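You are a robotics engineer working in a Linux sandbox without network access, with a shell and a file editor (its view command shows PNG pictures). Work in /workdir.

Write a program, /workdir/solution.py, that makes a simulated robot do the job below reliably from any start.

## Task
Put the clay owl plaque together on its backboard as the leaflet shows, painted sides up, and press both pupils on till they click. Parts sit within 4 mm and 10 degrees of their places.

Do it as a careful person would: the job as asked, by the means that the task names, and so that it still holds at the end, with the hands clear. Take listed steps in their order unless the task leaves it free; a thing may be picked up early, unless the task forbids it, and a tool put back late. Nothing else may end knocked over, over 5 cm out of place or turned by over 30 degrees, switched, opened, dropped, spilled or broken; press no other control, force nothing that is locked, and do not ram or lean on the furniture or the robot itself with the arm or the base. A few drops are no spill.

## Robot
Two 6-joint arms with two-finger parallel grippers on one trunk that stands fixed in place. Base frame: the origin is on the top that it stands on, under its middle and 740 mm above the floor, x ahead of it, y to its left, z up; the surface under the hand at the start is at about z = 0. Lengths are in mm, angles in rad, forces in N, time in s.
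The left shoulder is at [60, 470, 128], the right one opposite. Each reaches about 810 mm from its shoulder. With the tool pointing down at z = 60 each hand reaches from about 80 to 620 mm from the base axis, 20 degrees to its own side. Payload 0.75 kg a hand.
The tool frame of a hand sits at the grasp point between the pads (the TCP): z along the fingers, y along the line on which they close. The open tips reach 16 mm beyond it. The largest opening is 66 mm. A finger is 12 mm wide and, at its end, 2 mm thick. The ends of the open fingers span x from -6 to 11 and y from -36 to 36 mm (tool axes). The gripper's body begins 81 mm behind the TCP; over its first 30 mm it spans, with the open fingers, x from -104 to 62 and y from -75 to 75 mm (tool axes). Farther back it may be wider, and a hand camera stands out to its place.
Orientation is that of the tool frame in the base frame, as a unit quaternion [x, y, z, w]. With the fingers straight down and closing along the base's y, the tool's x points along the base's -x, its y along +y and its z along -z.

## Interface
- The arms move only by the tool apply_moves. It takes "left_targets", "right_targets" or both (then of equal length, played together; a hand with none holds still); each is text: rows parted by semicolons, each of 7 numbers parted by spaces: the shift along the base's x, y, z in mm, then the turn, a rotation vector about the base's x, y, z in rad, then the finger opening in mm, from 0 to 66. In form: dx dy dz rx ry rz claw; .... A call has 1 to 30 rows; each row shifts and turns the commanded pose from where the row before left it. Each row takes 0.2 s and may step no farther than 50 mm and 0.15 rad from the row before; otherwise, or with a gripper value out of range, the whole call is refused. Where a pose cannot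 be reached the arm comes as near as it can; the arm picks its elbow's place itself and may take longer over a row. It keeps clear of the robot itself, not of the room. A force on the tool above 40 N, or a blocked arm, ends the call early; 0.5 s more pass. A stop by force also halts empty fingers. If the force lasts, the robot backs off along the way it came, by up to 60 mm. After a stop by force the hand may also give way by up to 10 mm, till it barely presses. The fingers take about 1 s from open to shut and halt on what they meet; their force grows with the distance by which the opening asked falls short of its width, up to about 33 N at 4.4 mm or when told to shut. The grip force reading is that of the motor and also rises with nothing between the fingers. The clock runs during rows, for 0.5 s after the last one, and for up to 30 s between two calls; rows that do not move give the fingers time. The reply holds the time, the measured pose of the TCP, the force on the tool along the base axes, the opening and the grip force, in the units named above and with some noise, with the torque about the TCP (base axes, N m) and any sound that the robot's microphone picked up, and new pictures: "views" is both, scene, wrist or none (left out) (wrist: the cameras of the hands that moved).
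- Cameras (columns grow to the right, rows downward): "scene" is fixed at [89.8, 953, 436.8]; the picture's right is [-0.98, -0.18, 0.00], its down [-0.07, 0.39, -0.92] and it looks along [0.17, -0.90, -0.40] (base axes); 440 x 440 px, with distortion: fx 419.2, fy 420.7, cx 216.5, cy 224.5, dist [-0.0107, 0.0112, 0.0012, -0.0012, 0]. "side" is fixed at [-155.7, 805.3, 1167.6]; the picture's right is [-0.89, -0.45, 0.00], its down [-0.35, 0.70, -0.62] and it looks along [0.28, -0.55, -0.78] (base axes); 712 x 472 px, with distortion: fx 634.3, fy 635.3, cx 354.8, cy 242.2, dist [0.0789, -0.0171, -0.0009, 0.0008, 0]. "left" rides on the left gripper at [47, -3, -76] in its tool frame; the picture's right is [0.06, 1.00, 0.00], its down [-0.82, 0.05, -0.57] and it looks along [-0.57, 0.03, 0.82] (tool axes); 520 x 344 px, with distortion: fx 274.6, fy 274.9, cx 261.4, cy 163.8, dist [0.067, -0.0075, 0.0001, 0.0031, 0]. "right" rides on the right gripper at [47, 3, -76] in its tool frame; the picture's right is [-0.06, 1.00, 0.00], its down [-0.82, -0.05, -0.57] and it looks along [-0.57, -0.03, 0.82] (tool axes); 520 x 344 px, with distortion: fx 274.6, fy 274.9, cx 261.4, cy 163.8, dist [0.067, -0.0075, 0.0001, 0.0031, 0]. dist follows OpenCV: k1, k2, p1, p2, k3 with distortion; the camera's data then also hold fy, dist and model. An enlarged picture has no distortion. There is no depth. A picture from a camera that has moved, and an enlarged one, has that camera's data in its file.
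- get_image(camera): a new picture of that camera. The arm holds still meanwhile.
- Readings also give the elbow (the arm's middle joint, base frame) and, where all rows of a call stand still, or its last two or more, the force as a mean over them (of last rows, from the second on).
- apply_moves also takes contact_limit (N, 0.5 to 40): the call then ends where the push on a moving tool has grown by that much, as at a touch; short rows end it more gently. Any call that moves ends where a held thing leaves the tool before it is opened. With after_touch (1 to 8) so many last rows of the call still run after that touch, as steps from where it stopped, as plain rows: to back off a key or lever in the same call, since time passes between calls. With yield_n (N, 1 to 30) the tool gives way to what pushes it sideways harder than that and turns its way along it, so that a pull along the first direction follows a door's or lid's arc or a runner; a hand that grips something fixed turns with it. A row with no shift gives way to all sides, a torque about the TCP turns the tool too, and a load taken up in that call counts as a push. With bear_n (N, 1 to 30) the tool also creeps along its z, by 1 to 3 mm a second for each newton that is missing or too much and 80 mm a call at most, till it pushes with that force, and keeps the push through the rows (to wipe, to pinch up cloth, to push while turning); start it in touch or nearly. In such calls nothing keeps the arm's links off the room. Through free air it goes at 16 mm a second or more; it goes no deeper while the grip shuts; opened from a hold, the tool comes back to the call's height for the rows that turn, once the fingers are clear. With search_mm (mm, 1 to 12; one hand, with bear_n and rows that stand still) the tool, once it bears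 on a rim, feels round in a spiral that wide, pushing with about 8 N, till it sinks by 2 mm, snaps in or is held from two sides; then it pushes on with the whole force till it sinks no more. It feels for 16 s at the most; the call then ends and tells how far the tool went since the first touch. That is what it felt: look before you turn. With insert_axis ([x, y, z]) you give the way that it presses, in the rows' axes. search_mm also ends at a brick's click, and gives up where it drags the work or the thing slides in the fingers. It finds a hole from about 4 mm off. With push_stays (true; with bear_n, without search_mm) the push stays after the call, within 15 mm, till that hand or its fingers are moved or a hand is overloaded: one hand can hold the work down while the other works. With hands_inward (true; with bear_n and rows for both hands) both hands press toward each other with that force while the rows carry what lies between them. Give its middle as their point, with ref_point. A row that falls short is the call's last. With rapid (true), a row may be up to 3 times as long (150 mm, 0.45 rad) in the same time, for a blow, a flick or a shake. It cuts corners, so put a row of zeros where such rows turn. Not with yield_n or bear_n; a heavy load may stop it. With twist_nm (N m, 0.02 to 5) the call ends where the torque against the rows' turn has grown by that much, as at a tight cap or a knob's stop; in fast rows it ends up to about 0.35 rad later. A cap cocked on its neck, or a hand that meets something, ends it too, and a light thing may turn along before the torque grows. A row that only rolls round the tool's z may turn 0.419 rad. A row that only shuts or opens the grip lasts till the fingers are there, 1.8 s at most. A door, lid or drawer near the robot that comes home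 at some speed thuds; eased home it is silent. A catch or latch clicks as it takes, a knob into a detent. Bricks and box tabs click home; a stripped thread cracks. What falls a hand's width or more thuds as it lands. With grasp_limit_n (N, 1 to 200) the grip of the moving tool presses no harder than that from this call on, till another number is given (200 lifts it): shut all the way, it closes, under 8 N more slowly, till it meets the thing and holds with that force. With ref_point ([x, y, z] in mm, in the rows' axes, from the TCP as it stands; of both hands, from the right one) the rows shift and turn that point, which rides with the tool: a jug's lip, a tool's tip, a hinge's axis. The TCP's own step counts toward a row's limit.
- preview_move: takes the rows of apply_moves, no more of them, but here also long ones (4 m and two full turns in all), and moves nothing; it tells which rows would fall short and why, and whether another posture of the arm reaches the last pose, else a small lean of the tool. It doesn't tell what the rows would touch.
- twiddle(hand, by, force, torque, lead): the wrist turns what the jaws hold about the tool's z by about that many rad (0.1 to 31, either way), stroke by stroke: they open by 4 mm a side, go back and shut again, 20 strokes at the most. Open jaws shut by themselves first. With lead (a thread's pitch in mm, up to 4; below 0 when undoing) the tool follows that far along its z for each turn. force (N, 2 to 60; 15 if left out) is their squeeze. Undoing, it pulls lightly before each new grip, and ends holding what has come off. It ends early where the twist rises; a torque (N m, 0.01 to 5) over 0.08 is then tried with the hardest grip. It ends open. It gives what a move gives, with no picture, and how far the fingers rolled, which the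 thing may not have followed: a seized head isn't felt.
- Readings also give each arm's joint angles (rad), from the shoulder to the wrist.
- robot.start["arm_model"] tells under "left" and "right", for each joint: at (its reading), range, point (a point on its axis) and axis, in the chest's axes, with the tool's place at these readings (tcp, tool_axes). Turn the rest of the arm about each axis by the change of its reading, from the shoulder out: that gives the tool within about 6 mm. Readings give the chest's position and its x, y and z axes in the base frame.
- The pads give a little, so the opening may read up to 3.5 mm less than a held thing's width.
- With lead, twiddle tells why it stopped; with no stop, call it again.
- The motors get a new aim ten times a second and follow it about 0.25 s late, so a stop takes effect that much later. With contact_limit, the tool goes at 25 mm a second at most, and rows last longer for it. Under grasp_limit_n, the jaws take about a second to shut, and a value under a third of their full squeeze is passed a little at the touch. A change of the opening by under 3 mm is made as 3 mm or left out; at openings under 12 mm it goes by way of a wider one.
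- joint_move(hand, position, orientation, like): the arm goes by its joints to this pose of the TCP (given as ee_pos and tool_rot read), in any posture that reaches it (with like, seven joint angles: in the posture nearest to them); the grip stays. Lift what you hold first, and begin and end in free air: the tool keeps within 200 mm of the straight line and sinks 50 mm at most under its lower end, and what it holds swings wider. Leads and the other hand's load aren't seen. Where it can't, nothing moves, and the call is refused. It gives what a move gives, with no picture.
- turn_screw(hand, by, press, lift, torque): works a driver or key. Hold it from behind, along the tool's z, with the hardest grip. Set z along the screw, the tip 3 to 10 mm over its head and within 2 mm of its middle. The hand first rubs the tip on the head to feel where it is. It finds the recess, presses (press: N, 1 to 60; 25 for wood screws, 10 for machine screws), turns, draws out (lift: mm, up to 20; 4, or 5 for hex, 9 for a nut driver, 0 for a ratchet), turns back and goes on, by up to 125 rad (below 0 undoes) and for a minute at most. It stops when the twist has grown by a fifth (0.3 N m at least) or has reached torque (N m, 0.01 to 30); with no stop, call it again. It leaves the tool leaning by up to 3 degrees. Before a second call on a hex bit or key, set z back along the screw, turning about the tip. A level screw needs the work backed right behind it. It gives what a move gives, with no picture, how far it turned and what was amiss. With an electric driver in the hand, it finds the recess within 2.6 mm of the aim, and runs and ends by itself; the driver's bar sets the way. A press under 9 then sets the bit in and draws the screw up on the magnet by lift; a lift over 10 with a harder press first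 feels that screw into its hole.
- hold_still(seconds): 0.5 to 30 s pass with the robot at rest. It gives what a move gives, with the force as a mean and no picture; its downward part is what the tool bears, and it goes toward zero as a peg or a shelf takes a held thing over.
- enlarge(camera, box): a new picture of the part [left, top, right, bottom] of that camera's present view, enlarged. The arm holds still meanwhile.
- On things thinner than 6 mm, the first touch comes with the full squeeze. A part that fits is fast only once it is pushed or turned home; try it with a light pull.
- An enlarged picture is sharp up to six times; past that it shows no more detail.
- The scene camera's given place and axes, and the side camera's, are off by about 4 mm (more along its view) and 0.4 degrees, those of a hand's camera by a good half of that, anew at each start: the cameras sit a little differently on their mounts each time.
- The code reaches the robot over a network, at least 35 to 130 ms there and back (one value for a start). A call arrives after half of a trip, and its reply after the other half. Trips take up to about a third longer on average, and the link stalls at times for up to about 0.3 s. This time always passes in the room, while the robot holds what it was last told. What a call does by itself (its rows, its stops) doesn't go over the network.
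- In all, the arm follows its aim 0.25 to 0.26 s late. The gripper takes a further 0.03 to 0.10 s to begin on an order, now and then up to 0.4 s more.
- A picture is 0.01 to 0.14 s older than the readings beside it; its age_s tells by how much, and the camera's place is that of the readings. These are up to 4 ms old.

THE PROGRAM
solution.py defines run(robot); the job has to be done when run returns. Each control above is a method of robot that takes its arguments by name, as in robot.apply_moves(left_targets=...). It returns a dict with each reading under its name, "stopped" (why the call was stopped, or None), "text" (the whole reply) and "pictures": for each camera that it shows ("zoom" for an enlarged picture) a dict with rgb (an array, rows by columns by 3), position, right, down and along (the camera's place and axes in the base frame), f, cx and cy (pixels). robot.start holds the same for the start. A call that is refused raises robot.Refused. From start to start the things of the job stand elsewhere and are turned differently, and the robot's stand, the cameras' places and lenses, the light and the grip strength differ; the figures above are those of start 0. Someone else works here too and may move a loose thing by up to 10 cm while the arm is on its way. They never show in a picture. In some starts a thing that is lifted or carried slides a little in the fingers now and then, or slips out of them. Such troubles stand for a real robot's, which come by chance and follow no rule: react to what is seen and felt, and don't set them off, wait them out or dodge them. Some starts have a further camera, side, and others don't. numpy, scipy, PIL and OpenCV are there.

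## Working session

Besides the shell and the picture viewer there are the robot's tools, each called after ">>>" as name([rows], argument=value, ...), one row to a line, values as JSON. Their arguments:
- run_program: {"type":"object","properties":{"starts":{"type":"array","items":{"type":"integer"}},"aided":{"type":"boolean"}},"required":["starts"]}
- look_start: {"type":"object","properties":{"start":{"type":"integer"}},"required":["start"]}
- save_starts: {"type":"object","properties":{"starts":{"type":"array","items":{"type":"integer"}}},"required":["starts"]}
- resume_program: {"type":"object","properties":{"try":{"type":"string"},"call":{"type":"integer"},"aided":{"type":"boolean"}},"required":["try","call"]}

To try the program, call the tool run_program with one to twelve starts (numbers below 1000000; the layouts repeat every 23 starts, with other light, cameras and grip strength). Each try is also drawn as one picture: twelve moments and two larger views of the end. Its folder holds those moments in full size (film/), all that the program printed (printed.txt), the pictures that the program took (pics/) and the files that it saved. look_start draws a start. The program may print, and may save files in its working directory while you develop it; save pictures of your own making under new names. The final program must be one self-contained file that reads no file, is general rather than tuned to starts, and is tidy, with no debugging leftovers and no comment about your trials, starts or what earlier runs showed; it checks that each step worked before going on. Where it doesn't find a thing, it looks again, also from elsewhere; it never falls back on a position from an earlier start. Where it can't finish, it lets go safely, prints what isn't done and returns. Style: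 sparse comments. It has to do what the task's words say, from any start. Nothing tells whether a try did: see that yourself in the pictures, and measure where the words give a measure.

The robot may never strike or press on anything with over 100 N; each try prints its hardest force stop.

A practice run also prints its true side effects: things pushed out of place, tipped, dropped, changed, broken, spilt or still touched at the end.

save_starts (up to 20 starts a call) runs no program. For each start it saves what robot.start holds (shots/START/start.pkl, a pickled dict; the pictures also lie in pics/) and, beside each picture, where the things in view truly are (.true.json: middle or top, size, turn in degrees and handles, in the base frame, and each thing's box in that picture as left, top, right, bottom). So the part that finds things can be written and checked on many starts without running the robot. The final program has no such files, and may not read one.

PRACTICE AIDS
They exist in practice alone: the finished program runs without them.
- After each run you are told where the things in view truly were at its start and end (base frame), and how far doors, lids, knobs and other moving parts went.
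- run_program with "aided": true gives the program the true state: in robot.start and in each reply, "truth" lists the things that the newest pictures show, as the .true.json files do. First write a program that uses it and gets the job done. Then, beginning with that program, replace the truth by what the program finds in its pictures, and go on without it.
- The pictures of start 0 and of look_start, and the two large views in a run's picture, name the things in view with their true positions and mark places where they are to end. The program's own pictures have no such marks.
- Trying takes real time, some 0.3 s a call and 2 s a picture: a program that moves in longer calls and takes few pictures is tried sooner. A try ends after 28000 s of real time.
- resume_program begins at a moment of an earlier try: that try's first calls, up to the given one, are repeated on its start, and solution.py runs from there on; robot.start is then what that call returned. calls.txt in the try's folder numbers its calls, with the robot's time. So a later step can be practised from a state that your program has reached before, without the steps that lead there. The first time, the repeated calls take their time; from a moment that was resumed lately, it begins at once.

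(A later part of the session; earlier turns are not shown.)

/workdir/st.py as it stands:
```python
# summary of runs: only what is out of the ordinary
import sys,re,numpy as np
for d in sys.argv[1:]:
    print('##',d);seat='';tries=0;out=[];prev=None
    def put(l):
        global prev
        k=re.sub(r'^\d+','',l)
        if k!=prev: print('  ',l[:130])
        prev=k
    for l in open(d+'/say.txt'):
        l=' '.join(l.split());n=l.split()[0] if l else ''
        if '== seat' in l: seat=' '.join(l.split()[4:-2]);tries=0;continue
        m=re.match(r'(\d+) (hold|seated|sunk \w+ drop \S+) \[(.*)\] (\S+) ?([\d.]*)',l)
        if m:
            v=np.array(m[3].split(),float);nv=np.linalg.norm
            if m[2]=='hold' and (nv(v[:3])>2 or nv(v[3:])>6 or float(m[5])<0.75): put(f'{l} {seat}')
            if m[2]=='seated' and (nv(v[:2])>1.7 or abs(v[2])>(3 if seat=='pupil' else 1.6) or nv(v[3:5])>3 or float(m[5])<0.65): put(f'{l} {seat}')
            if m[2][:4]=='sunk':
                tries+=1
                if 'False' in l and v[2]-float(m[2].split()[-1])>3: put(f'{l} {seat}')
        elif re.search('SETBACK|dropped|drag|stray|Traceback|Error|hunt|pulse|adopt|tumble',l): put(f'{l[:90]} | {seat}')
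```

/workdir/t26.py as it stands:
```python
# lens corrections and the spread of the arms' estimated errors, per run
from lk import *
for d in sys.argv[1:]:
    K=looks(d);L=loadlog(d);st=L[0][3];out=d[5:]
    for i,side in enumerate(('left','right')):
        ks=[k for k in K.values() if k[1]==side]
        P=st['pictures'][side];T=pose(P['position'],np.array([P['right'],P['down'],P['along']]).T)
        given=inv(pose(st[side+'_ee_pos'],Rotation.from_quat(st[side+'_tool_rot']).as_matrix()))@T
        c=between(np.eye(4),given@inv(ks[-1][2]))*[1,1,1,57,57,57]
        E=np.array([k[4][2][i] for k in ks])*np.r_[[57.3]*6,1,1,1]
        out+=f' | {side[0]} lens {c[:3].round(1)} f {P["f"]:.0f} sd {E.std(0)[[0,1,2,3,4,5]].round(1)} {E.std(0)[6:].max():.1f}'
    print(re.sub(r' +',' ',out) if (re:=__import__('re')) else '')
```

>>> run_program(starts=[104,105,106,107,108,109,110,111,112,113,114,115])

```text
start 104: the program ran to its end; ended at 1199 s after 719 calls; force stops 2, the hardest at 43 N; side effects: none; picture: runs/048_start104/film.png
truly, at the start (base frame, mm): plaque backboard middle [335.0, -60.0, 26.0], turned -90.0 degrees; long breast piece middle [262.0, 149.0, 5.0], turned -102.0 degrees; medium breast piece middle [394.0, 89.0, 5.0], turned -95.0 degrees; short breast piece middle [380.0, -263.0, 5.0], turned -92.0 degrees; long left wing middle [238.0, 404.0, 5.0], turned -85.0 degrees; medium left wing middle [168.0, 293.0, 5.0], turned -73.0 degrees; short left wing middle [498.0, 102.0, 5.0], turned -83.0 degrees; long right wing middle [559.0, -413.0, 5.0], turned -15.0 degrees; medium right wing middle [476.0, -443.0, 5.0], turned -4.0 degrees; short right wing middle [298.0, -230.0, 5.0], turned -80.0 degrees; owl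 head middle [470.0, 219.0, 5.0], turned 101.0 degrees; owl face middle [477.0, -235.0, 10.0], turned -77.0 degrees; owl beak middle [174.0, -340.0, 7.0], turned 118.0 degrees; eye ring middle [216.0, -467.0, 5.0], turned -79.0 degrees; eye ring middle [121.0, -116.0, 5.0], turned -16.0 degrees; clay branch middle [376.0, 248.0, 10.0], turned -90.0 degrees
truly, at the end (base frame, mm): plaque backboard middle [335.0, -60.0, 26.0], turned -90.0 degrees; long breast piece middle [315.0, -62.0, 19.0], turned -88.0 degrees; medium breast piece middle [334.0, -60.0, 29.0], turned -90.0 degrees; short breast piece middle [353.0, -60.0, 39.0], turned -90.0 degrees; long left wing middle [326.0, -6.0, 19.0], turned -93.0 degrees; medium left wing middle [341.0, -7.0, 29.0], turned -94.0 degrees; short left wing middle [354.0, -8.0, 39.0], turned -90.0 degrees; long right wing middle [325.0, -113.0, 19.0], turned -90.0 degrees; medium right wing middle [340.0, -113.0, 29.0], turned -87.0 degrees; short right wing middle [354.0, -113.0, 39.0], turned -90.0 degrees; owl head middle [419.0, -60.0, 19.0], turned -90.0 degrees; owl face middle [410.0, -61.0, 34.0], turned -90.0 degrees; owl beak middle [394.0, -60.0, 41.0], turned -93.0 degrees; eye ring middle [414.0, -36.0, 39.0], turned 122.0 degrees; eye ring middle [414.0, -84.0, 39.0], turned -82.0 degrees; clay branch middle [241.0, -60.0, 24.0], turned -90.0 degrees
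The owl is put together and both pupils have clicked.

start 105: the program ran to its end; ended at 1284 s after 739 calls; force stops 1, the hardest at 40 N; side effects: none; picture: runs/048_start105/film.png
truly, at the start (base frame, mm): plaque backboard middle [342.0, 38.0, 26.0], turned -89.0 degrees; long breast piece middle [269.0, 190.0, 5.0], turned -87.0 degrees; medium breast piece middle [478.0, 265.0, 5.0], turned -64.0 degrees; short breast piece middle [471.0, -124.0, 5.0], turned -171.0 degrees; long left wing middle [192.0, 302.0, 5.0], turned -36.0 degrees; medium left wing middle [300.0, 283.0, 5.0], turned -41.0 degrees; short left wing middle [132.0, 110.0, 5.0], turned 14.0 degrees; long right wing middle [269.0, -105.0, 5.0], turned -98.0 degrees; medium right wing middle [85.0, -214.0, 5.0], turned 135.0 degrees; short right wing middle [247.0, -175.0, 5.0], turned -84.0 degrees; owl head middle [513.0, 411.0, 5.0], turned 114.0 degrees; owl face middle [520.0, -241.0, 10.0], turned -66.0 degrees; owl beak middle [545.0, -393.0, 7.0], turned -30.0 degrees; eye ring middle [232.0, -372.0, 5.0], turned 173.0 degrees; eye ring middle [425.0, -276.0, 5.0], turned -175.0 degrees; clay branch middle [261.0, 543.0, 10.0], turned -16.0 degrees
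truly, at the end (base frame, mm): plaque backboard middle [342.0, 39.0, 26.0], turned -89.0 degrees; long breast piece middle [322.0, 37.0, 19.0], turned -87.0 degrees; medium breast piece middle [341.0, 39.0, 29.0], turned -89.0 degrees; short breast piece middle [360.0, 39.0, 39.0], turned -89.0 degrees; long left wing middle [331.0, 92.0, 19.0], turned -92.0 degrees; medium left wing middle [346.0, 92.0, 29.0], turned -92.0 degrees; short left wing middle [360.0, 91.0, 39.0], turned -89.0 degrees; long right wing middle [334.0, -16.0, 19.0], turned -85.0 degrees; medium right wing middle [348.0, -14.0, 29.0], turned -87.0 degrees; short right wing middle [362.0, -13.0, 39.0], turned -89.0 degrees; owl head middle [427.0, 40.0, 19.0], turned -89.0 degrees; owl face middle [417.0, 40.0, 34.0], turned -89.0 degrees; owl beak middle [402.0, 39.0, 41.0], turned -89.0 degrees; eye ring middle [420.0, 64.0, 39.0], turned 89.0 degrees; eye ring middle [421.0, 16.0, 39.0], turned 84.0 degrees; clay branch middle [248.0, 36.0, 24.0], turned -89.0 degrees
The owl is put together and both pupils have clicked.

start 106: the program ran to its end; ended at 1337 s after 759 calls; force stops 0; side effects: none; picture: runs/048_start106/film.png
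truly, at the start (base frame, mm): plaque backboard middle [335.0, -10.0, 26.0], turned -90.0 degrees; long breast piece middle [287.0, 140.0, 5.0], turned -83.0 degrees; medium breast piece middle [454.0, 147.0, 5.0], turned 103.0 degrees; short breast piece middle [302.0, -177.0, 5.0], turned -86.0 degrees; long left wing middle [76.0, 237.0, 5.0], turned 4.0 degrees; medium left wing middle [85.0, 4.0, 5.0], turned 5.0 degrees; short left wing middle [484.0, 348.0, 5.0], turned -174.0 degrees; long right wing middle [266.0, -274.0, 5.0], turned -85.0 degrees; medium right wing middle [267.0, -365.0, 5.0], turned -175.0 degrees; short right wing middle [437.0, -339.0, 5.0], turned 107.0 degrees; owl head middle [536.0, 255.0, 5.0], turned -13.0 degrees; owl face middle [507.0, -220.0, 10.0], turned -102.0 degrees; owl beak middle [367.0, -426.0, 7.0], turned 54.0 degrees; eye ring middle [158.0, -349.0, 5.0], turned 40.0 degrees; eye ring middle [60.0, -176.0, 5.0], turned -83.0 degrees; clay branch middle [379.0, 312.0, 10.0], turned -62.0 degrees
truly, at the end (base frame, mm): plaque backboard middle [336.0, -10.0, 26.0], turned -90.0 degrees; long breast piece middle [316.0, -12.0, 19.0], turned -88.0 degrees; medium breast piece middle [335.0, -11.0, 29.0], turned -90.0 degrees; short breast piece middle [354.0, -11.0, 39.0], turned -87.0 degrees; long left wing middle [326.0, 44.0, 19.0], turned -94.0 degrees; medium left wing middle [341.0, 43.0, 29.0], turned -92.0 degrees; short left wing middle [354.0, 42.0, 39.0], turned -91.0 degrees; long right wing middle [326.0, -64.0, 19.0], turned -86.0 degrees; medium right wing middle [341.0, -63.0, 29.0], turned -88.0 degrees; short right wing middle [355.0, -62.0, 39.0], turned -90.0 degrees; owl head middle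 [420.0, -10.0, 19.0], turned -90.0 degrees; owl face middle [411.0, -11.0, 34.0], turned -91.0 degrees; owl beak middle [396.0, -10.0, 41.0], turned -91.0 degrees; eye ring middle [414.0, 14.0, 39.0], turned -142.0 degrees; eye ring middle [415.0, -35.0, 39.0], turned -171.0 degrees; clay branch middle [242.0, -10.0, 24.0], turned -90.0 degrees
The owl is put together and both pupils have clicked.

start 107: the program ran to its end; ended at 1202 s after 705 calls; force stops 0; side effects: none; picture: runs/048_start107/film.png
truly, at the start (base frame, mm): plaque backboard middle [335.0, -10.0, 26.0], turned -90.0 degrees; long breast piece middle [111.0, 138.0, 5.0], turned -123.0 degrees; medium breast piece middle [326.0, 152.0, 5.0], turned 96.0 degrees; short breast piece middle [154.0, -355.0, 5.0], turned 60.0 degrees; long left wing middle [335.0, 419.0, 5.0], turned 1.0 degrees; medium left wing middle [120.0, 303.0, 5.0], turned -81.0 degrees; short left wing middle [252.0, 286.0, 5.0], turned 94.0 degrees; long right wing middle [156.0, -230.0, 5.0], turned -103.0 degrees; medium right wing middle [460.0, -187.0, 5.0], turned 105.0 degrees; short right wing middle [271.0, -238.0, 5.0], turned 91.0 degrees; owl head middle [549.0, 278.0, 5.0], turned 146.0 degrees; owl face middle [339.0, -459.0, 10.0], turned 132.0 degrees; owl beak middle [276.0, -355.0, 7.0], turned 65.0 degrees; eye ring middle [398.0, -263.0, 5.0], turned -146.0 degrees; eye ring middle [117.0, -44.0, 5.0], turned 118.0 degrees; clay branch middle [424.0, 307.0, 10.0], turned -88.0 degrees
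truly, at the end (base frame, mm): plaque backboard middle [335.0, -10.0, 26.0], turned -90.0 degrees; long breast piece middle [315.0, -9.0, 19.0], turned -92.0 degrees; medium breast piece middle [334.0, -10.0, 29.0], turned -90.0 degrees; short breast piece middle [354.0, -10.0, 39.0], turned -91.0 degrees; long left wing middle [325.0, 44.0, 19.0], turned -94.0 degrees; medium left wing middle [340.0, 43.0, 29.0], turned -91.0 degrees; short left wing middle [354.0, 42.0, 39.0], turned -91.0 degrees; long right wing middle [325.0, -64.0, 19.0], turned -87.0 degrees; medium right wing middle [340.0, -63.0, 29.0], turned -90.0 degrees; short right wing middle [354.0, -63.0, 39.0], turned -90.0 degrees; owl head middle [420.0, -11.0, 19.0], turned -90.0 degrees; owl face middle [410.0, -10.0, 34.0], turned -90.0 degrees; owl beak middle [395.0, -9.0, 41.0], turned -90.0 degrees; eye ring middle [414.0, -34.0, 39.0], turned 121.0 degrees; eye ring middle [414.0, 14.0, 39.0], turned -130.0 degrees; clay branch middle [241.0, -10.0, 24.0], turned -90.0 degrees
The owl is put together and both pupils have clicked.

start 108: the program ran to its end; ended at 1501 s after 884 calls; force stops 0; side effects: none; picture: runs/048_start108/film.png
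truly, at the start (base frame, mm): plaque backboard middle [365.0, -62.0, 26.0], turned 89.0 degrees; long breast piece middle [279.0, 106.0, 5.0], turned -99.0 degrees; medium breast piece middle [556.0, 256.0, 5.0], turned 142.0 degrees; short breast piece middle [369.0, -476.0, 5.0], turned -76.0 degrees; long left wing middle [205.0, 265.0, 5.0], turned -107.0 degrees; medium left wing middle [87.0, 132.0, 5.0], turned 44.0 degrees; short left wing middle [193.0, 392.0, 5.0], turned 0.0 degrees; long right wing middle [133.0, 16.0, 5.0], turned -1.0 degrees; medium right wing middle [366.0, -266.0, 5.0], turned -138.0 degrees; short right wing middle [484.0, -416.0, 5.0], turned -94.0 degrees; owl head middle [409.0, 166.0, 5.0], turned -98.0 degrees; owl face middle [235.0, -260.0, 10.0], turned -25.0 degrees; owl beak middle [184.0, -43.0, 7.0], turned -153.0 degrees; eye ring middle [184.0, -156.0, 5.0], turned 42.0 degrees; eye ring middle [530.0, -492.0, 5.0], turned 89.0 degrees; clay branch middle [400.0, 396.0, 10.0], turned 28.0 degrees
truly, at the end (base frame, mm): plaque backboard middle [365.0, -61.0, 26.0], turned 89.0 degrees; long breast piece middle [384.0, -59.0, 19.0], turned 92.0 degrees; medium breast piece middle [365.0, -60.0, 29.0], turned 89.0 degrees; short breast piece middle [346.0, -61.0, 39.0], turned 89.0 degrees; long left wing middle [374.0, -115.0, 19.0], turned 86.0 degrees; medium left wing middle [359.0, -113.0, 29.0], turned 89.0 degrees; short left wing middle [345.0, -113.0, 39.0], turned 89.0 degrees; long right wing middle [375.0, -7.0, 19.0], turned 93.0 degrees; medium right wing middle [360.0, -8.0, 29.0], turned 91.0 degrees; short right wing middle [346.0, -8.0, 39.0], turned 91.0 degrees; owl head middle [280.0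, -59.0, 19.0], turned 89.0 degrees; owl face middle [290.0, -60.0, 34.0], turned 89.0 degrees; owl beak middle [305.0, -61.0, 41.0], turned 89.0 degrees; eye ring middle [287.0, -36.0, 39.0], turned 120.0 degrees; eye ring middle [286.0, -84.0, 39.0], turned 175.0 degrees; clay branch middle [459.0, -62.0, 24.0], turned 89.0 degrees
The owl is put together and both pupils have clicked.

start 109: the program ran to its end; ended at 1178 s after 713 calls; force stops 0; side effects: none; picture: runs/048_start109/film.png
truly, at the start (base frame, mm): plaque backboard middle [348.0, -67.0, 26.0], turned -91.0 degrees; long breast piece middle [249.0, 126.0, 5.0], turned -89.0 degrees; medium breast piece middle [377.0, 103.0, 5.0], turned -94.0 degrees; short breast piece middle [577.0, -421.0, 5.0], turned -86.0 degrees; long left wing middle [248.0, 424.0, 5.0], turned 16.0 degrees; medium left wing middle [215.0, 298.0, 5.0], turned 7.0 degrees; short left wing middle [104.0, 18.0, 5.0], turned 26.0 degrees; long right wing middle [365.0, -447.0, 5.0], turned 22.0 degrees; medium right wing middle [137.0, -187.0, 5.0], turned 142.0 degrees; short right wing middle [136.0, -96.0, 5.0], turned -179.0 degrees; owl head middle [491.0, 242.0, 5.0], turned 79.0 degrees; owl face middle [355.0, -326.0, 10.0], turned 175.0 degrees; owl beak middle [154.0, -380.0, 7.0], turned 82.0 degrees; eye ring middle [230.0, -294.0, 5.0], turned -161.0 degrees; eye ring middle [48.0, -237.0, 5.0], turned -156.0 degrees; clay branch middle [357.0, 311.0, 10.0], turned -107.0 degrees
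truly, at the end (base frame, mm): plaque backboard middle [348.0, -67.0, 26.0], turned -91.0 degrees; long breast piece middle [329.0, -68.0, 19.0], turned -90.0 degrees; medium breast piece middle [348.0, -66.0, 29.0], turned -91.0 degrees; short breast piece middle [367.0, -67.0, 39.0], turned -91.0 degrees; long left wing middle [339.0, -13.0, 19.0], turned -92.0 degrees; medium left wing middle [354.0, -14.0, 29.0], turned -94.0 degrees; short left wing middle [368.0, -15.0, 39.0], turned -91.0 degrees; long right wing middle [338.0, -120.0, 19.0], turned -88.0 degrees; medium right wing middle [352.0, -118.0, 29.0], turned -91.0 degrees; short right wing middle [366.0, -119.0, 39.0], turned -90.0 degrees; owl head middle [433.0, -68.0, 19.0], turned -91.0 degrees; owl face middle [424.0, -68.0, 34.0], turned -90.0 degrees; owl beak middle [409.0, -68.0, 41.0], turned -90.0 degrees; eye ring middle [427.0, -92.0, 39.0], turned 150.0 degrees; eye ring middle [427.0, -44.0, 39.0], turned -122.0 degrees; clay branch middle [254.0, -65.0, 24.0], turned -91.0 degrees
The owl is put together and both pupils have clicked.

start 110: the program ran to its end; ended at 1243 s after 732 calls; force stops 0; side effects: none; picture: runs/048_start110/film.png
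truly, at the start (base frame, mm): plaque backboard middle [309.0, 44.0, 26.0], turned -84.0 degrees; long breast piece middle [228.0, 197.0, 5.0], turned -90.0 degrees; medium breast piece middle [92.0, 89.0, 5.0], turned 28.0 degrees; short breast piece middle [123.0, -159.0, 5.0], turned -75.0 degrees; long left wing middle [240.0, 517.0, 5.0], turned 58.0 degrees; medium left wing middle [172.0, 364.0, 5.0], turned 152.0 degrees; short left wing middle [365.0, 228.0, 5.0], turned -110.0 degrees; long right wing middle [236.0, -150.0, 5.0], turned -151.0 degrees; medium right wing middle [47.0, -283.0, 5.0], turned -158.0 degrees; short right wing middle [346.0, -448.0, 5.0], turned -24.0 degrees; owl head middle [484.0, 372.0, 5.0], turned 87.0 degrees; owl face middle [362.0, -144.0, 10.0], turned 76.0 degrees; owl beak middle [449.0, -278.0, 7.0], turned 72.0 degrees; eye ring middle [274.0, -305.0, 5.0], turned 107.0 degrees; eye ring middle [148.0, -293.0, 5.0], turned -169.0 degrees; clay branch middle [384.0, 368.0, 10.0], turned -103.0 degrees
truly, at the end (base frame, mm): plaque backboard middle [308.0, 47.0, 26.0], turned -84.0 degrees; long breast piece middle [288.0, 44.0, 19.0], turned -82.0 degrees; medium breast piece middle [307.0, 48.0, 29.0], turned -85.0 degrees; short breast piece middle [327.0, 49.0, 39.0], turned -84.0 degrees; long left wing middle [293.0, 100.0, 19.0], turned -87.0 degrees; medium left wing middle [307.0, 100.0, 29.0], turned -85.0 degrees; short left wing middle [321.0, 102.0, 39.0], turned -84.0 degrees; long right wing middle [304.0, -7.0, 19.0], turned -80.0 degrees; medium right wing middle [319.0, -4.0, 29.0], turned -82.0 degrees; short right wing middle [332.0, -2.0, 39.0], turned -84.0 degrees; owl head middle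 [392.0, 57.0, 19.0], turned -84.0 degrees; owl face middle [382.0, 55.0, 34.0], turned -84.0 degrees; owl beak middle [368.0, 54.0, 41.0], turned -83.0 degrees; eye ring middle [389.0, 32.0, 39.0], turned 0.0 degrees; eye ring middle [383.0, 80.0, 39.0], turned 95.0 degrees; clay branch middle [214.0, 37.0, 24.0], turned -84.0 degrees
The owl is put together and both pupils have clicked.

start 111: the program ran to its end; ended at 1270 s after 748 calls; force stops 0; side effects: none; picture: runs/048_start111/film.png
truly, at the start (base frame, mm): plaque backboard middle [335.0, 40.0, 26.0], turned -90.0 degrees; long breast piece middle [230.0, 219.0, 5.0], turned -59.0 degrees; medium breast piece middle [462.0, 207.0, 5.0], turned 84.0 degrees; short breast piece middle [338.0, -118.0, 5.0], turned 140.0 degrees; long left wing middle [162.0, 350.0, 5.0], turned 133.0 degrees; medium left wing middle [247.0, 532.0, 5.0], turned -138.0 degrees; short left wing middle [338.0, 219.0, 5.0], turned -173.0 degrees; long right wing middle [227.0, -157.0, 5.0], turned 146.0 degrees; medium right wing middle [560.0, -279.0, 5.0], turned -41.0 degrees; short right wing middle [347.0, -335.0, 5.0], turned -10.0 degrees; owl head middle [491.0, 362.0, 5.0], turned -126.0 degrees; owl face middle [472.0, -109.0, 10.0], turned 177.0 degrees; owl beak middle [365.0, -218.0, 7.0], turned -133.0 degrees; eye ring middle [382.0, -440.0, 5.0], turned 29.0 degrees; eye ring middle [120.0, -120.0, 5.0], turned 47.0 degrees; clay branch middle [355.0, 380.0, 10.0], turned -81.0 degrees
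truly, at the end (base frame, mm): plaque backboard middle [335.0, 39.0, 26.0], turned -90.0 degrees; long breast piece middle [316.0, 38.0, 19.0], turned -89.0 degrees; medium breast piece middle [335.0, 39.0, 29.0], turned -90.0 degrees; short breast piece middle [354.0, 39.0, 39.0], turned -90.0 degrees; long left wing middle [326.0, 93.0, 19.0], turned -94.0 degrees; medium left wing middle [341.0, 92.0, 29.0], turned -90.0 degrees; short left wing middle [355.0, 90.0, 39.0], turned -90.0 degrees; long right wing middle [325.0, -14.0, 19.0], turned -89.0 degrees; medium right wing middle [340.0, -13.0, 29.0], turned -90.0 degrees; short right wing middle [354.0, -13.0, 39.0], turned -90.0 degrees; owl head middle [420.0, 39.0, 19.0], turned -90.0 degrees; owl face middle [411.0, 38.0, 34.0], turned -89.0 degrees; owl beak middle [396.0, 38.0, 41.0], turned -89.0 degrees; eye ring middle [415.0, 63.0, 39.0], turned -164.0 degrees; eye ring middle [414.0, 15.0, 39.0], turned 59.0 degrees; clay branch middle [241.0, 39.0, 24.0], turned -90.0 degrees
The owl is put together and both pupils have clicked.

start 112: the program ran to its end; ended at 1241 s after 740 calls; force stops 0; side effects: none; picture: runs/048_start112/film.png
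truly, at the start (base frame, mm): plaque backboard middle [311.0, 36.0, 26.0], turned -89.0 degrees; long breast piece middle [297.0, 193.0, 5.0], turned -79.0 degrees; medium breast piece middle [459.0, 235.0, 5.0], turned -84.0 degrees; short breast piece middle [418.0, -142.0, 5.0], turned 94.0 degrees; long left wing middle [271.0, 522.0, 5.0], turned 69.0 degrees; medium left wing middle [278.0, 321.0, 5.0], turned 140.0 degrees; short left wing middle [45.0, 91.0, 5.0], turned 164.0 degrees; long right wing middle [304.0, -131.0, 5.0], turned -87.0 degrees; medium right wing middle [573.0, -417.0, 5.0], turned 81.0 degrees; short right wing middle [299.0, -292.0, 5.0], turned -161.0 degrees; owl head middle [511.0, 390.0, 5.0], turned 135.0 degrees; owl face middle [551.0, -276.0, 10.0], turned 9.0 degrees; owl beak middle [474.0, -175.0, 7.0], turned 158.0 degrees; eye ring middle [159.0, -106.0, 5.0], turned 11.0 degrees; eye ring middle [409.0, -262.0, 5.0], turned 15.0 degrees; clay branch middle [365.0, 352.0, 10.0], turned -94.0 degrees
truly, at the end (base frame, mm): plaque backboard middle [313.0, 35.0, 26.0], turned -89.0 degrees; long breast piece middle [293.0, 34.0, 19.0], turned -88.0 degrees; medium breast piece middle [312.0, 34.0, 29.0], turned -87.0 degrees; short breast piece middle [331.0, 36.0, 39.0], turned -90.0 degrees; long left wing middle [302.0, 89.0, 19.0], turned -92.0 degrees; medium left wing middle [316.0, 88.0, 29.0], turned -89.0 degrees; short left wing middle [331.0, 88.0, 39.0], turned -89.0 degrees; long right wing middle [304.0, -19.0, 19.0], turned -85.0 degrees; medium right wing middle [319.0, -17.0, 29.0], turned -88.0 degrees; short right wing middle [333.0, -16.0, 39.0], turned -89.0 degrees; owl head middle [397.0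, 37.0, 19.0], turned -89.0 degrees; owl face middle [388.0, 37.0, 34.0], turned -89.0 degrees; owl beak middle [373.0, 36.0, 41.0], turned -88.0 degrees; eye ring middle [392.0, 13.0, 39.0], turned 26.0 degrees; eye ring middle [391.0, 61.0, 39.0], turned -90.0 degrees; clay branch middle [219.0, 33.0, 24.0], turned -89.0 degrees
The owl is put together and both pupils have clicked.

start 113: the program ran to its end; ended at 1146 s after 690 calls; force stops 0; side effects: none; picture: runs/048_start113/film.png
truly, at the start (base frame, mm): plaque backboard middle [333.0, 50.0, 26.0], turned -88.0 degrees; long breast piece middle [255.0, 202.0, 5.0], turned -87.0 degrees; medium breast piece middle [446.0, 198.0, 5.0], turned -87.0 degrees; short breast piece middle [258.0, -397.0, 5.0], turned 127.0 degrees; long left wing middle [265.0, 485.0, 5.0], turned 107.0 degrees; medium left wing middle [203.0, 396.0, 5.0], turned 57.0 degrees; short left wing middle [285.0, 294.0, 5.0], turned 3.0 degrees; long right wing middle [285.0, -167.0, 5.0], turned -81.0 degrees; medium right wing middle [401.0, -134.0, 5.0], turned -45.0 degrees; short right wing middle [607.0, -284.0, 5.0], turned -142.0 degrees; owl head middle [553.0, 341.0, 5.0], turned 24.0 degrees; owl face middle [406.0, -303.0, 10.0], turned -5.0 degrees; owl beak middle [326.0, -110.0, 7.0], turned -97.0 degrees; eye ring middle [184.0, -200.0, 5.0], turned 71.0 degrees; eye ring middle [249.0, -286.0, 5.0], turned -4.0 degrees; clay branch middle [372.0, 349.0, 10.0], turned -94.0 degrees
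truly, at the end (base frame, mm): plaque backboard middle [333.0, 52.0, 26.0], turned -88.0 degrees; long breast piece middle [314.0, 51.0, 19.0], turned -87.0 degrees; medium breast piece middle [333.0, 51.0, 29.0], turned -89.0 degrees; short breast piece middle [352.0, 52.0, 39.0], turned -87.0 degrees; long left wing middle [321.0, 105.0, 19.0], turned -91.0 degrees; medium left wing middle [336.0, 105.0, 29.0], turned -89.0 degrees; short left wing middle [350.0, 104.0, 39.0], turned -88.0 degrees; long right wing middle [326.0, -3.0, 19.0], turned -84.0 degrees; medium right wing middle [340.0, 0.0, 29.0], turned -87.0 degrees; short right wing middle [354.0, 1.0, 39.0], turned -88.0 degrees; owl head middle [417.0, 55.0, 19.0], turned -88.0 degrees; owl face middle [408.0, 55.0, 34.0], turned -87.0 degrees; owl beak middle [394.0, 54.0, 41.0], turned -87.0 degrees; eye ring middle [414.0, 31.0, 39.0], turned -31.0 degrees; eye ring middle [411.0, 79.0, 39.0], turned -115.0 degrees; clay branch middle [239.0, 47.0, 24.0], turned -88.0 degrees
The owl is put together and both pupils have clicked.

start 114: the program ran to its end; ended at 1274 s after 722 calls; force stops 0; side effects: none; picture: runs/048_start114/film.png
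truly, at the start (base frame, mm): plaque backboard middle [335.0, 40.0, 26.0], turned -90.0 degrees; long breast piece middle [371.0, 199.0, 5.0], turned 97.0 degrees; medium breast piece middle [494.0, 225.0, 5.0], turned -173.0 degrees; short breast piece middle [316.0, -435.0, 5.0], turned -11.0 degrees; long left wing middle [303.0, 547.0, 5.0], turned 31.0 degrees; medium left wing middle [267.0, 360.0, 5.0], turned 100.0 degrees; short left wing middle [151.0, 305.0, 5.0], turned -111.0 degrees; long right wing middle [128.0, -49.0, 5.0], turned -77.0 degrees; medium right wing middle [166.0, -353.0, 5.0], turned 7.0 degrees; short right wing middle [506.0, -360.0, 5.0], turned 47.0 degrees; owl head middle [523.0, 373.0, 5.0], turned -127.0 degrees; owl face middle [370.0, -171.0, 10.0], turned -89.0 degrees; owl beak middle [61.0, -208.0, 7.0], turned 97.0 degrees; eye ring middle [323.0, -262.0, 5.0], turned 28.0 degrees; eye ring middle [503.0, -108.0, 5.0], turned -91.0 degrees; clay branch middle [349.0, 344.0, 10.0], turned -89.0 degrees
truly, at the end (base frame, mm): plaque backboard middle [335.0, 41.0, 26.0], turned -90.0 degrees; long breast piece middle [315.0, 41.0, 19.0], turned -90.0 degrees; medium breast piece middle [334.0, 40.0, 29.0], turned -90.0 degrees; short breast piece middle [353.0, 41.0, 39.0], turned -90.0 degrees; long left wing middle [325.0, 95.0, 19.0], turned -93.0 degrees; medium left wing middle [340.0, 93.0, 29.0], turned -90.0 degrees; short left wing middle [354.0, 93.0, 39.0], turned -90.0 degrees; long right wing middle [326.0, -12.0, 19.0], turned -88.0 degrees; medium right wing middle [340.0, -12.0, 29.0], turned -89.0 degrees; short right wing middle [355.0, -11.0, 39.0], turned -90.0 degrees; owl head middle [420.0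, 40.0, 19.0], turned -90.0 degrees; owl face middle [410.0, 40.0, 34.0], turned -90.0 degrees; owl beak middle [395.0, 41.0, 41.0], turned -90.0 degrees; eye ring middle [413.0, 65.0, 39.0], turned -60.0 degrees; eye ring middle [413.0, 17.0, 39.0], turned -30.0 degrees; clay branch middle [241.0, 40.0, 24.0], turned -90.0 degrees
The owl is put together and both pupils have clicked.

start 115: the program ran to its end; ended at 1357 s after 792 calls; force stops 0; side effects: none; picture: runs/048_start115/film.png
truly, at the start (base frame, mm): plaque backboard middle [372.0, 52.0, 26.0], turned -90.0 degrees; long breast piece middle [262.0, 199.0, 5.0], turned -94.0 degrees; medium breast piece middle [458.0, 232.0, 5.0], turned -99.0 degrees; short breast piece middle [455.0, -121.0, 5.0], turned 162.0 degrees; long left wing middle [220.0, 446.0, 5.0], turned -95.0 degrees; medium left wing middle [224.0, 303.0, 5.0], turned -42.0 degrees; short left wing middle [55.0, 83.0, 5.0], turned -17.0 degrees; long right wing middle [283.0, -122.0, 5.0], turned -80.0 degrees; medium right wing middle [269.0, -306.0, 5.0], turned -125.0 degrees; short right wing middle [176.0, -344.0, 5.0], turned 36.0 degrees; owl head middle [486.0, 348.0, 5.0], turned -7.0 degrees; owl face middle [519.0, -248.0, 10.0], turned 86.0 degrees; owl beak middle [134.0, -59.0, 7.0], turned -81.0 degrees; eye ring middle [233.0, -229.0, 5.0], turned 101.0 degrees; eye ring middle [136.0, 18.0, 5.0], turned -76.0 degrees; clay branch middle [362.0, 364.0, 10.0], turned -89.0 degrees
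truly, at the end (base frame, mm): plaque backboard middle [373.0, 54.0, 26.0], turned -90.0 degrees; long breast piece middle [353.0, 52.0, 19.0], turned -88.0 degrees; medium breast piece middle [372.0, 53.0, 29.0], turned -90.0 degrees; short breast piece middle [391.0, 53.0, 39.0], turned -90.0 degrees; long left wing middle [363.0, 107.0, 19.0], turned -92.0 degrees; medium left wing middle [378.0, 107.0, 29.0], turned -93.0 degrees; short left wing middle [392.0, 106.0, 39.0], turned -90.0 degrees; long right wing middle [364.0, 0.0, 19.0], turned -88.0 degrees; medium right wing middle [379.0, 1.0, 29.0], turned -87.0 degrees; short right wing middle [393.0, 2.0, 39.0], turned -89.0 degrees; owl head middle [459.0, 54.0, 19.0], turned -90.0 degrees; owl face middle [449.0, 53.0, 34.0], turned -89.0 degrees; owl beak middle [434.0, 53.0, 41.0], turned -89.0 degrees; eye ring middle [451.0, 78.0, 39.0], turned -1.0 degrees; eye ring middle [452.0, 30.0, 39.0], turned -112.0 degrees; clay branch middle [279.0, 53.0, 24.0], turned -90.0 degrees
The owl is put together and both pupils have clicked.
```

```bash
cd /workdir && python3 st.py runs/048_start* | cut -c1-120; python3 t26.py runs/048_start*; grep -B14 -A6 "SETBACK" runs/048_start104/say.txt | tail -70 | cut -c1-110
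```

```text
## runs/048_start104
   41 SETBACK it has moved | long left wing
   533 seated [-0.1 -0.6 0.1 -0.1 -0.4 -0.1] 61 0.57 beak
   581 hold [-0.1 -0. -0. -0. -0.5 0.4] 73 0.73 eye ring
   689 SETBACK stopped in row 3 (right hand): the force on the tool passed its limit at 40 N  | pupil
   707 SETBACK stopped in row 4 (right hand): the force on the tool passed its limit at 43 N  | pupil
## runs/048_start105
   677 SETBACK stopped in row 3 (left hand): the force on the tool passed its limit at 40 N ( | pupil
## runs/048_start106
   45 SETBACK it has moved | long left wing
   222 drag medium left wing 3.8573251637235773 [ 47.62060776 -27.51867941 0. ] 0.99466912583 | medium left wing
   265 sunk False drop 0.0 [ 0.5 -0.8 17.7 0.2 0.1 0.2] 13.81 medium left wing
## runs/048_start107
   546 seated [-0.8 0.1 0.2 -1.4 0.2 -0.1] 75 0.64 beak
## runs/048_start108
   33 drag long left wing 1.6742880847300543 [ 0.31982858 19.99744258 0. ] 0.0 0.0 | long left wing
   47 hunt long left wing [209. 286.] | long left wing
   50 drag long left wing 1.6742880847300543 [ 0.3278114 19.99731331 0. ] 0.0 0.0 | long left wing
   64 hunt long left wing [209. 300.] | long left wing
   67 drag long left wing 1.6742880847300543 [ 0.32734371 19.99732097 0. ] 0.0 0.0 | long left wing
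   81 hunt long left wing [211. 314.] | long left wing
   84 drag long left wing 1.6742880847300543 [ 0.32881876 19.99729677 0. ] 0.0 0.0 | long left wing
   98 hunt long left wing [212. 329.] | long left wing
   101 drag long left wing 1.6742880847300543 [-9.71344444 17.48282006 0. ] 0.0 0.0 | long left wing
   114 hunt long left wing [204. 340.] | long left wing
   117 drag long left wing 1.6742880847300543 [-19.99730427 0.32836278 0. ] 0.0 0.0 | long left wing
   131 hunt long left wing [189. 336.] | long left wing
   260 SETBACK it has moved | branch
   298 SETBACK the fingers have landed on something | branch
   361 hold [ 0.7 -0. 2.1 0. 3.7 0.1] 210 1.0 head
   374 hold [ 0.7 -0. 2.4 0. 3. 0.1] 169 0.98 head
   486 hold [ 1.9 0.1 1.9 -0. -3.3 0. ] 95 0.91 foot
   564 drag short left wing 2.337092322559176 [ 17.01210089 -30.58738994 0. ] 0.2486672814585 | short left wing
   652 hold [ 3.2 -0. 1.2 -0.1 1.1 0.4] 163 0.98 short right wing
   681 hold [ 4.3 -0. 4.5 -0.3 -6.2 0.7] 144 0.94 short breast piece
## runs/048_start109
   328 SETBACK it lies otherwise than planned for | foot
   488 SETBACK it can't be reached | beak
   493 drag beak 3.7356666666666665 [27.60245264 47.57209905 0. ] 5.238005533126838 0.5235987 | beak
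   507 drag beak 3.7356666666666665 [47.6889035 27.4001548 0. ] 3.9946691258341507 0.34906585 | beak
   551 seated [-0.4 -0.5 -0.2 -0.2 -0.6 0.4] 85 0.55 beak
## runs/048_start110
   44 SETBACK it has moved | long left wing
   224 drag medium left wing 3.8573251637235773 [ 5.21283302 -54.75240974 0. ] 0.248667281458 | medium left wing
   465 sunk False drop 0.0 [ 0.6 -0.7 8.1 -0.3 -0.3 -0.1] 9.29 short left wing
## runs/048_start111
   30 drag long left wing 4.007621418063388 [ -0.06627978 -54.99996006 0. ] 0.248667281458537 | long left wing
   44 hunt long left wing [161. 295.] | long left wing
   219 sunk False drop 7.9 [ 0.8 -0.3 34.6 0.2 0. -0. ] 15.86 head
   243 SETBACK it isn't where it was | medium left wing
   432 sunk False drop 0.1 [ 0.8 0.4 25.9 -0.1 0.1 -0.2] 10.1 face
## runs/048_start112
   343 SETBACK it lies otherwise than planned for | foot
   362 hold [ 0.6 -0. 2.2 0.2 -1.1 -0.3] 88 1.0 foot
   573 sunk False drop 0.0 [ 0.9 -1.1 14.9 -0.4 -0.2 -0.1] 13.19 eye ring
## runs/048_start113
## runs/048_start114
## runs/048_start115
   57 hold [ -0.3 0.1 -10.2 -0.1 -28.7 -0.3] 164 0.96 long left wing
   258 SETBACK it has moved | medium right wing
   495 SETBACK it has turned in the fingers | short right wing
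   591 hold [ -4. 0.3 2.4 -0.8 -11.9 -0.1] 52 1.0 beak
048_start104 | l lens [ 0.6 -1. -1.4] f 275 sd [0. 0. 0.1 0.1 0.1 0.1] 0.6 | r lens [ 1. 0.2 -4.7] f 275 sd [0. 0.1 0.1 0.1 0.1 0.1] 0.7
048_start105 | l lens [-1.3 2. 2.7] f 275 sd [0.1 0.1 0.1 0.1 0.1 0.1] 1.0 | r lens [-0.5 0.4 0.8] f 275 sd [0.1 0.1 0.1 0.1 0.1 0.1] 0.9
048_start106 | l lens [ 1.6 -0.1 -0.9] f 275 sd [0.1 0.1 0.1 0.1 0.2 0.1] 0.9 | r lens [-2.7 -1.5 2.9] f 275 sd [0.1 0.1 0.2 0.1 0.1 0.1] 0.9
048_start107 | l lens [-2.8 -0.1 0.2] f 275 sd [0.1 0. 0.1 0.1 0.1 0.1] 1.0 | r lens [-0.5 -1.3 0.9] f 275 sd [0.1 0.1 0.1 0.1 0.1 0.1] 0.9
048_start108 | l lens [-1.5 0.1 1.8] f 275 sd [0.1 0.1 0.1 0.1 0.1 0.1] 0.6 | r lens [-2.4 -1.1 -3. ] f 275 sd [0.1 0.1 0.2 0.1 0.1 0.1] 0.9
048_start109 | l lens [-3.7 -1.4 1.1] f 275 sd [0. 0.1 0.1 0.1 0.1 0.1] 0.6 | r lens [-0.7 -0.5 -2.4] f 275 sd [0.1 0.1 0.1 0.1 0.2 0.1] 0.6
048_start110 | l lens [-1.2 2.1 -4.2] f 275 sd [0.1 0.1 0.1 0.1 0.1 0.1] 1.3 | r lens [-0.1 2.5 -1.1] f 275 sd [0. 0.1 0.1 0.1 0.1 0.1] 0.9
048_start111 | l lens [-1.3 -2.2 0.2] f 275 sd [0.1 0.1 0.1 0.1 0.2 0.1] 1.0 | r lens [-2.7 4.8 0.8] f 275 sd [0.1 0. 0.1 0.1 0.1 0.1] 0.7
048_start112 | l lens [0.5 1.7 0.3] f 275 sd [0.1 0.1 0.1 0.1 0.1 0.1] 1.0 | r lens [-0.4 -0.5 -1.4] f 275 sd [0.2 0.1 0.1 0.1 0.1 0.2] 1.0
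048_start113 | l lens [-2.6 -3.4 3.7] f 275 sd [0.1 0. 0.1 0.1 0.1 0.1] 0.8 | r lens [-2.1 1.1 -0.4] f 275 sd [0.1 0.1 0.1 0.1 0.1 0.1] 1.0
048_start114 | l lens [-0.7 1.3 1.8] f 275 sd [0.1 0. 0.1 0.1 0.1 0.1] 0.8 | r lens [ 0.8 -0.8 -1.1] f 275 sd [0.1 0.1 0.1 0.1 0.1 0.1] 1.3
048_start115 | l lens [-0.7 -1. -4.9] f 275 sd [0.1 0. 0.1 0.1 0.1 0.1] 0.6 | r lens [ 1.1 -1.1 2.8] f 275 sd [0.1 0.1 0.1 0.1 0.1 0.1] 0.7
29   look l []
29   found medium left wing [169. 290.] 1.0 1.39
29   found long left wing [238. 402.] 0.94 1.34
31   look l []
34   look r []
34   found long right wing [ 559. -413.] 0.95 1.27
34   found eye ring [ 217. -467.] 0.83 1.17
36   look r []
36   found beak [ 175. -342.] 1.0 1.39
36 == seat 0 long left wing t 104.1
36 long left wing 0.8 left tilt 10 open 60.0 
39   look l []
41   lost sight of long left wing 170
41   look l []
41   SETBACK it has moved 
46   look l []
46   found long left wing [306. 368.] 0.97 1.34
46 long left wing 0.8 left tilt 10 open 60.0 
48   look l []
50   look l []
56   approach 6 0.6 -1.5
--
666   look r []
666   seated [ 0.8 -0.2  1.3  0.   0.5 -0. ] 56 1.0
668   look r []
671   look r []
677   approach 6 0.8 1.1
680   dome [-0.2  0.8  1.5] [15.87, 20.36, 3.22] 6.7
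681   dome [-0.2  0.5  1.4] [15.23, 19.52, 6.49] 6.7
682   dome [-0.3  0.3  1.3] [10.31, 12.98, 7.07] 6.7
683   dome [-0.6  0.1  1.1] [8.14, 11.28, 10.68] 6.7
684   dome [-1.  -0.3  0.2] [11.91, 16.86, 16.38] 6.7
685   dome [-1.  -0.3  0.1] [11.18, 16.36, 19.51] 6.7
686   dome [-1.1 -0.5  0.1] [8.85, 12.47, 20.85] 6.7
687   dome [-1.3 -0.7  0.2] [9.03, 13.14, 24.95] 6.7
688   dome [-1.4 -0.8  0.1] [5.11, 6.83, 25.58] 6.7
689   SETBACK stopped in row 3 (right hand): the force on the tool passed its limit at 40 N (the readings are 
695   look r []
698   look r []
704   approach 6 0.2 0.7
706   dome [0.8 0.6 0.9] [8.72, 9.77, 14.67] 6.4
707   SETBACK stopped in row 4 (right hand): the force on the tool passed its limit at 43 N (the readings are 
713   look r [('long left', 93, 0.63), ('long righ', 24, 0.79), ('medium le', 77, 0.75)]
715   look r [('long righ', 71, 0.73), ('medium ri', 74, 0.76), ('foot', 63, 0.78)]
718   look r [('branch', 169, 0.78), ('face', 97, 0.64)]
718   last look long left wing [0.63 0.97 0.93]
718   last look long right wing [0.73 0.89]
718   last look long breast piece [1. 1. 1.]
```

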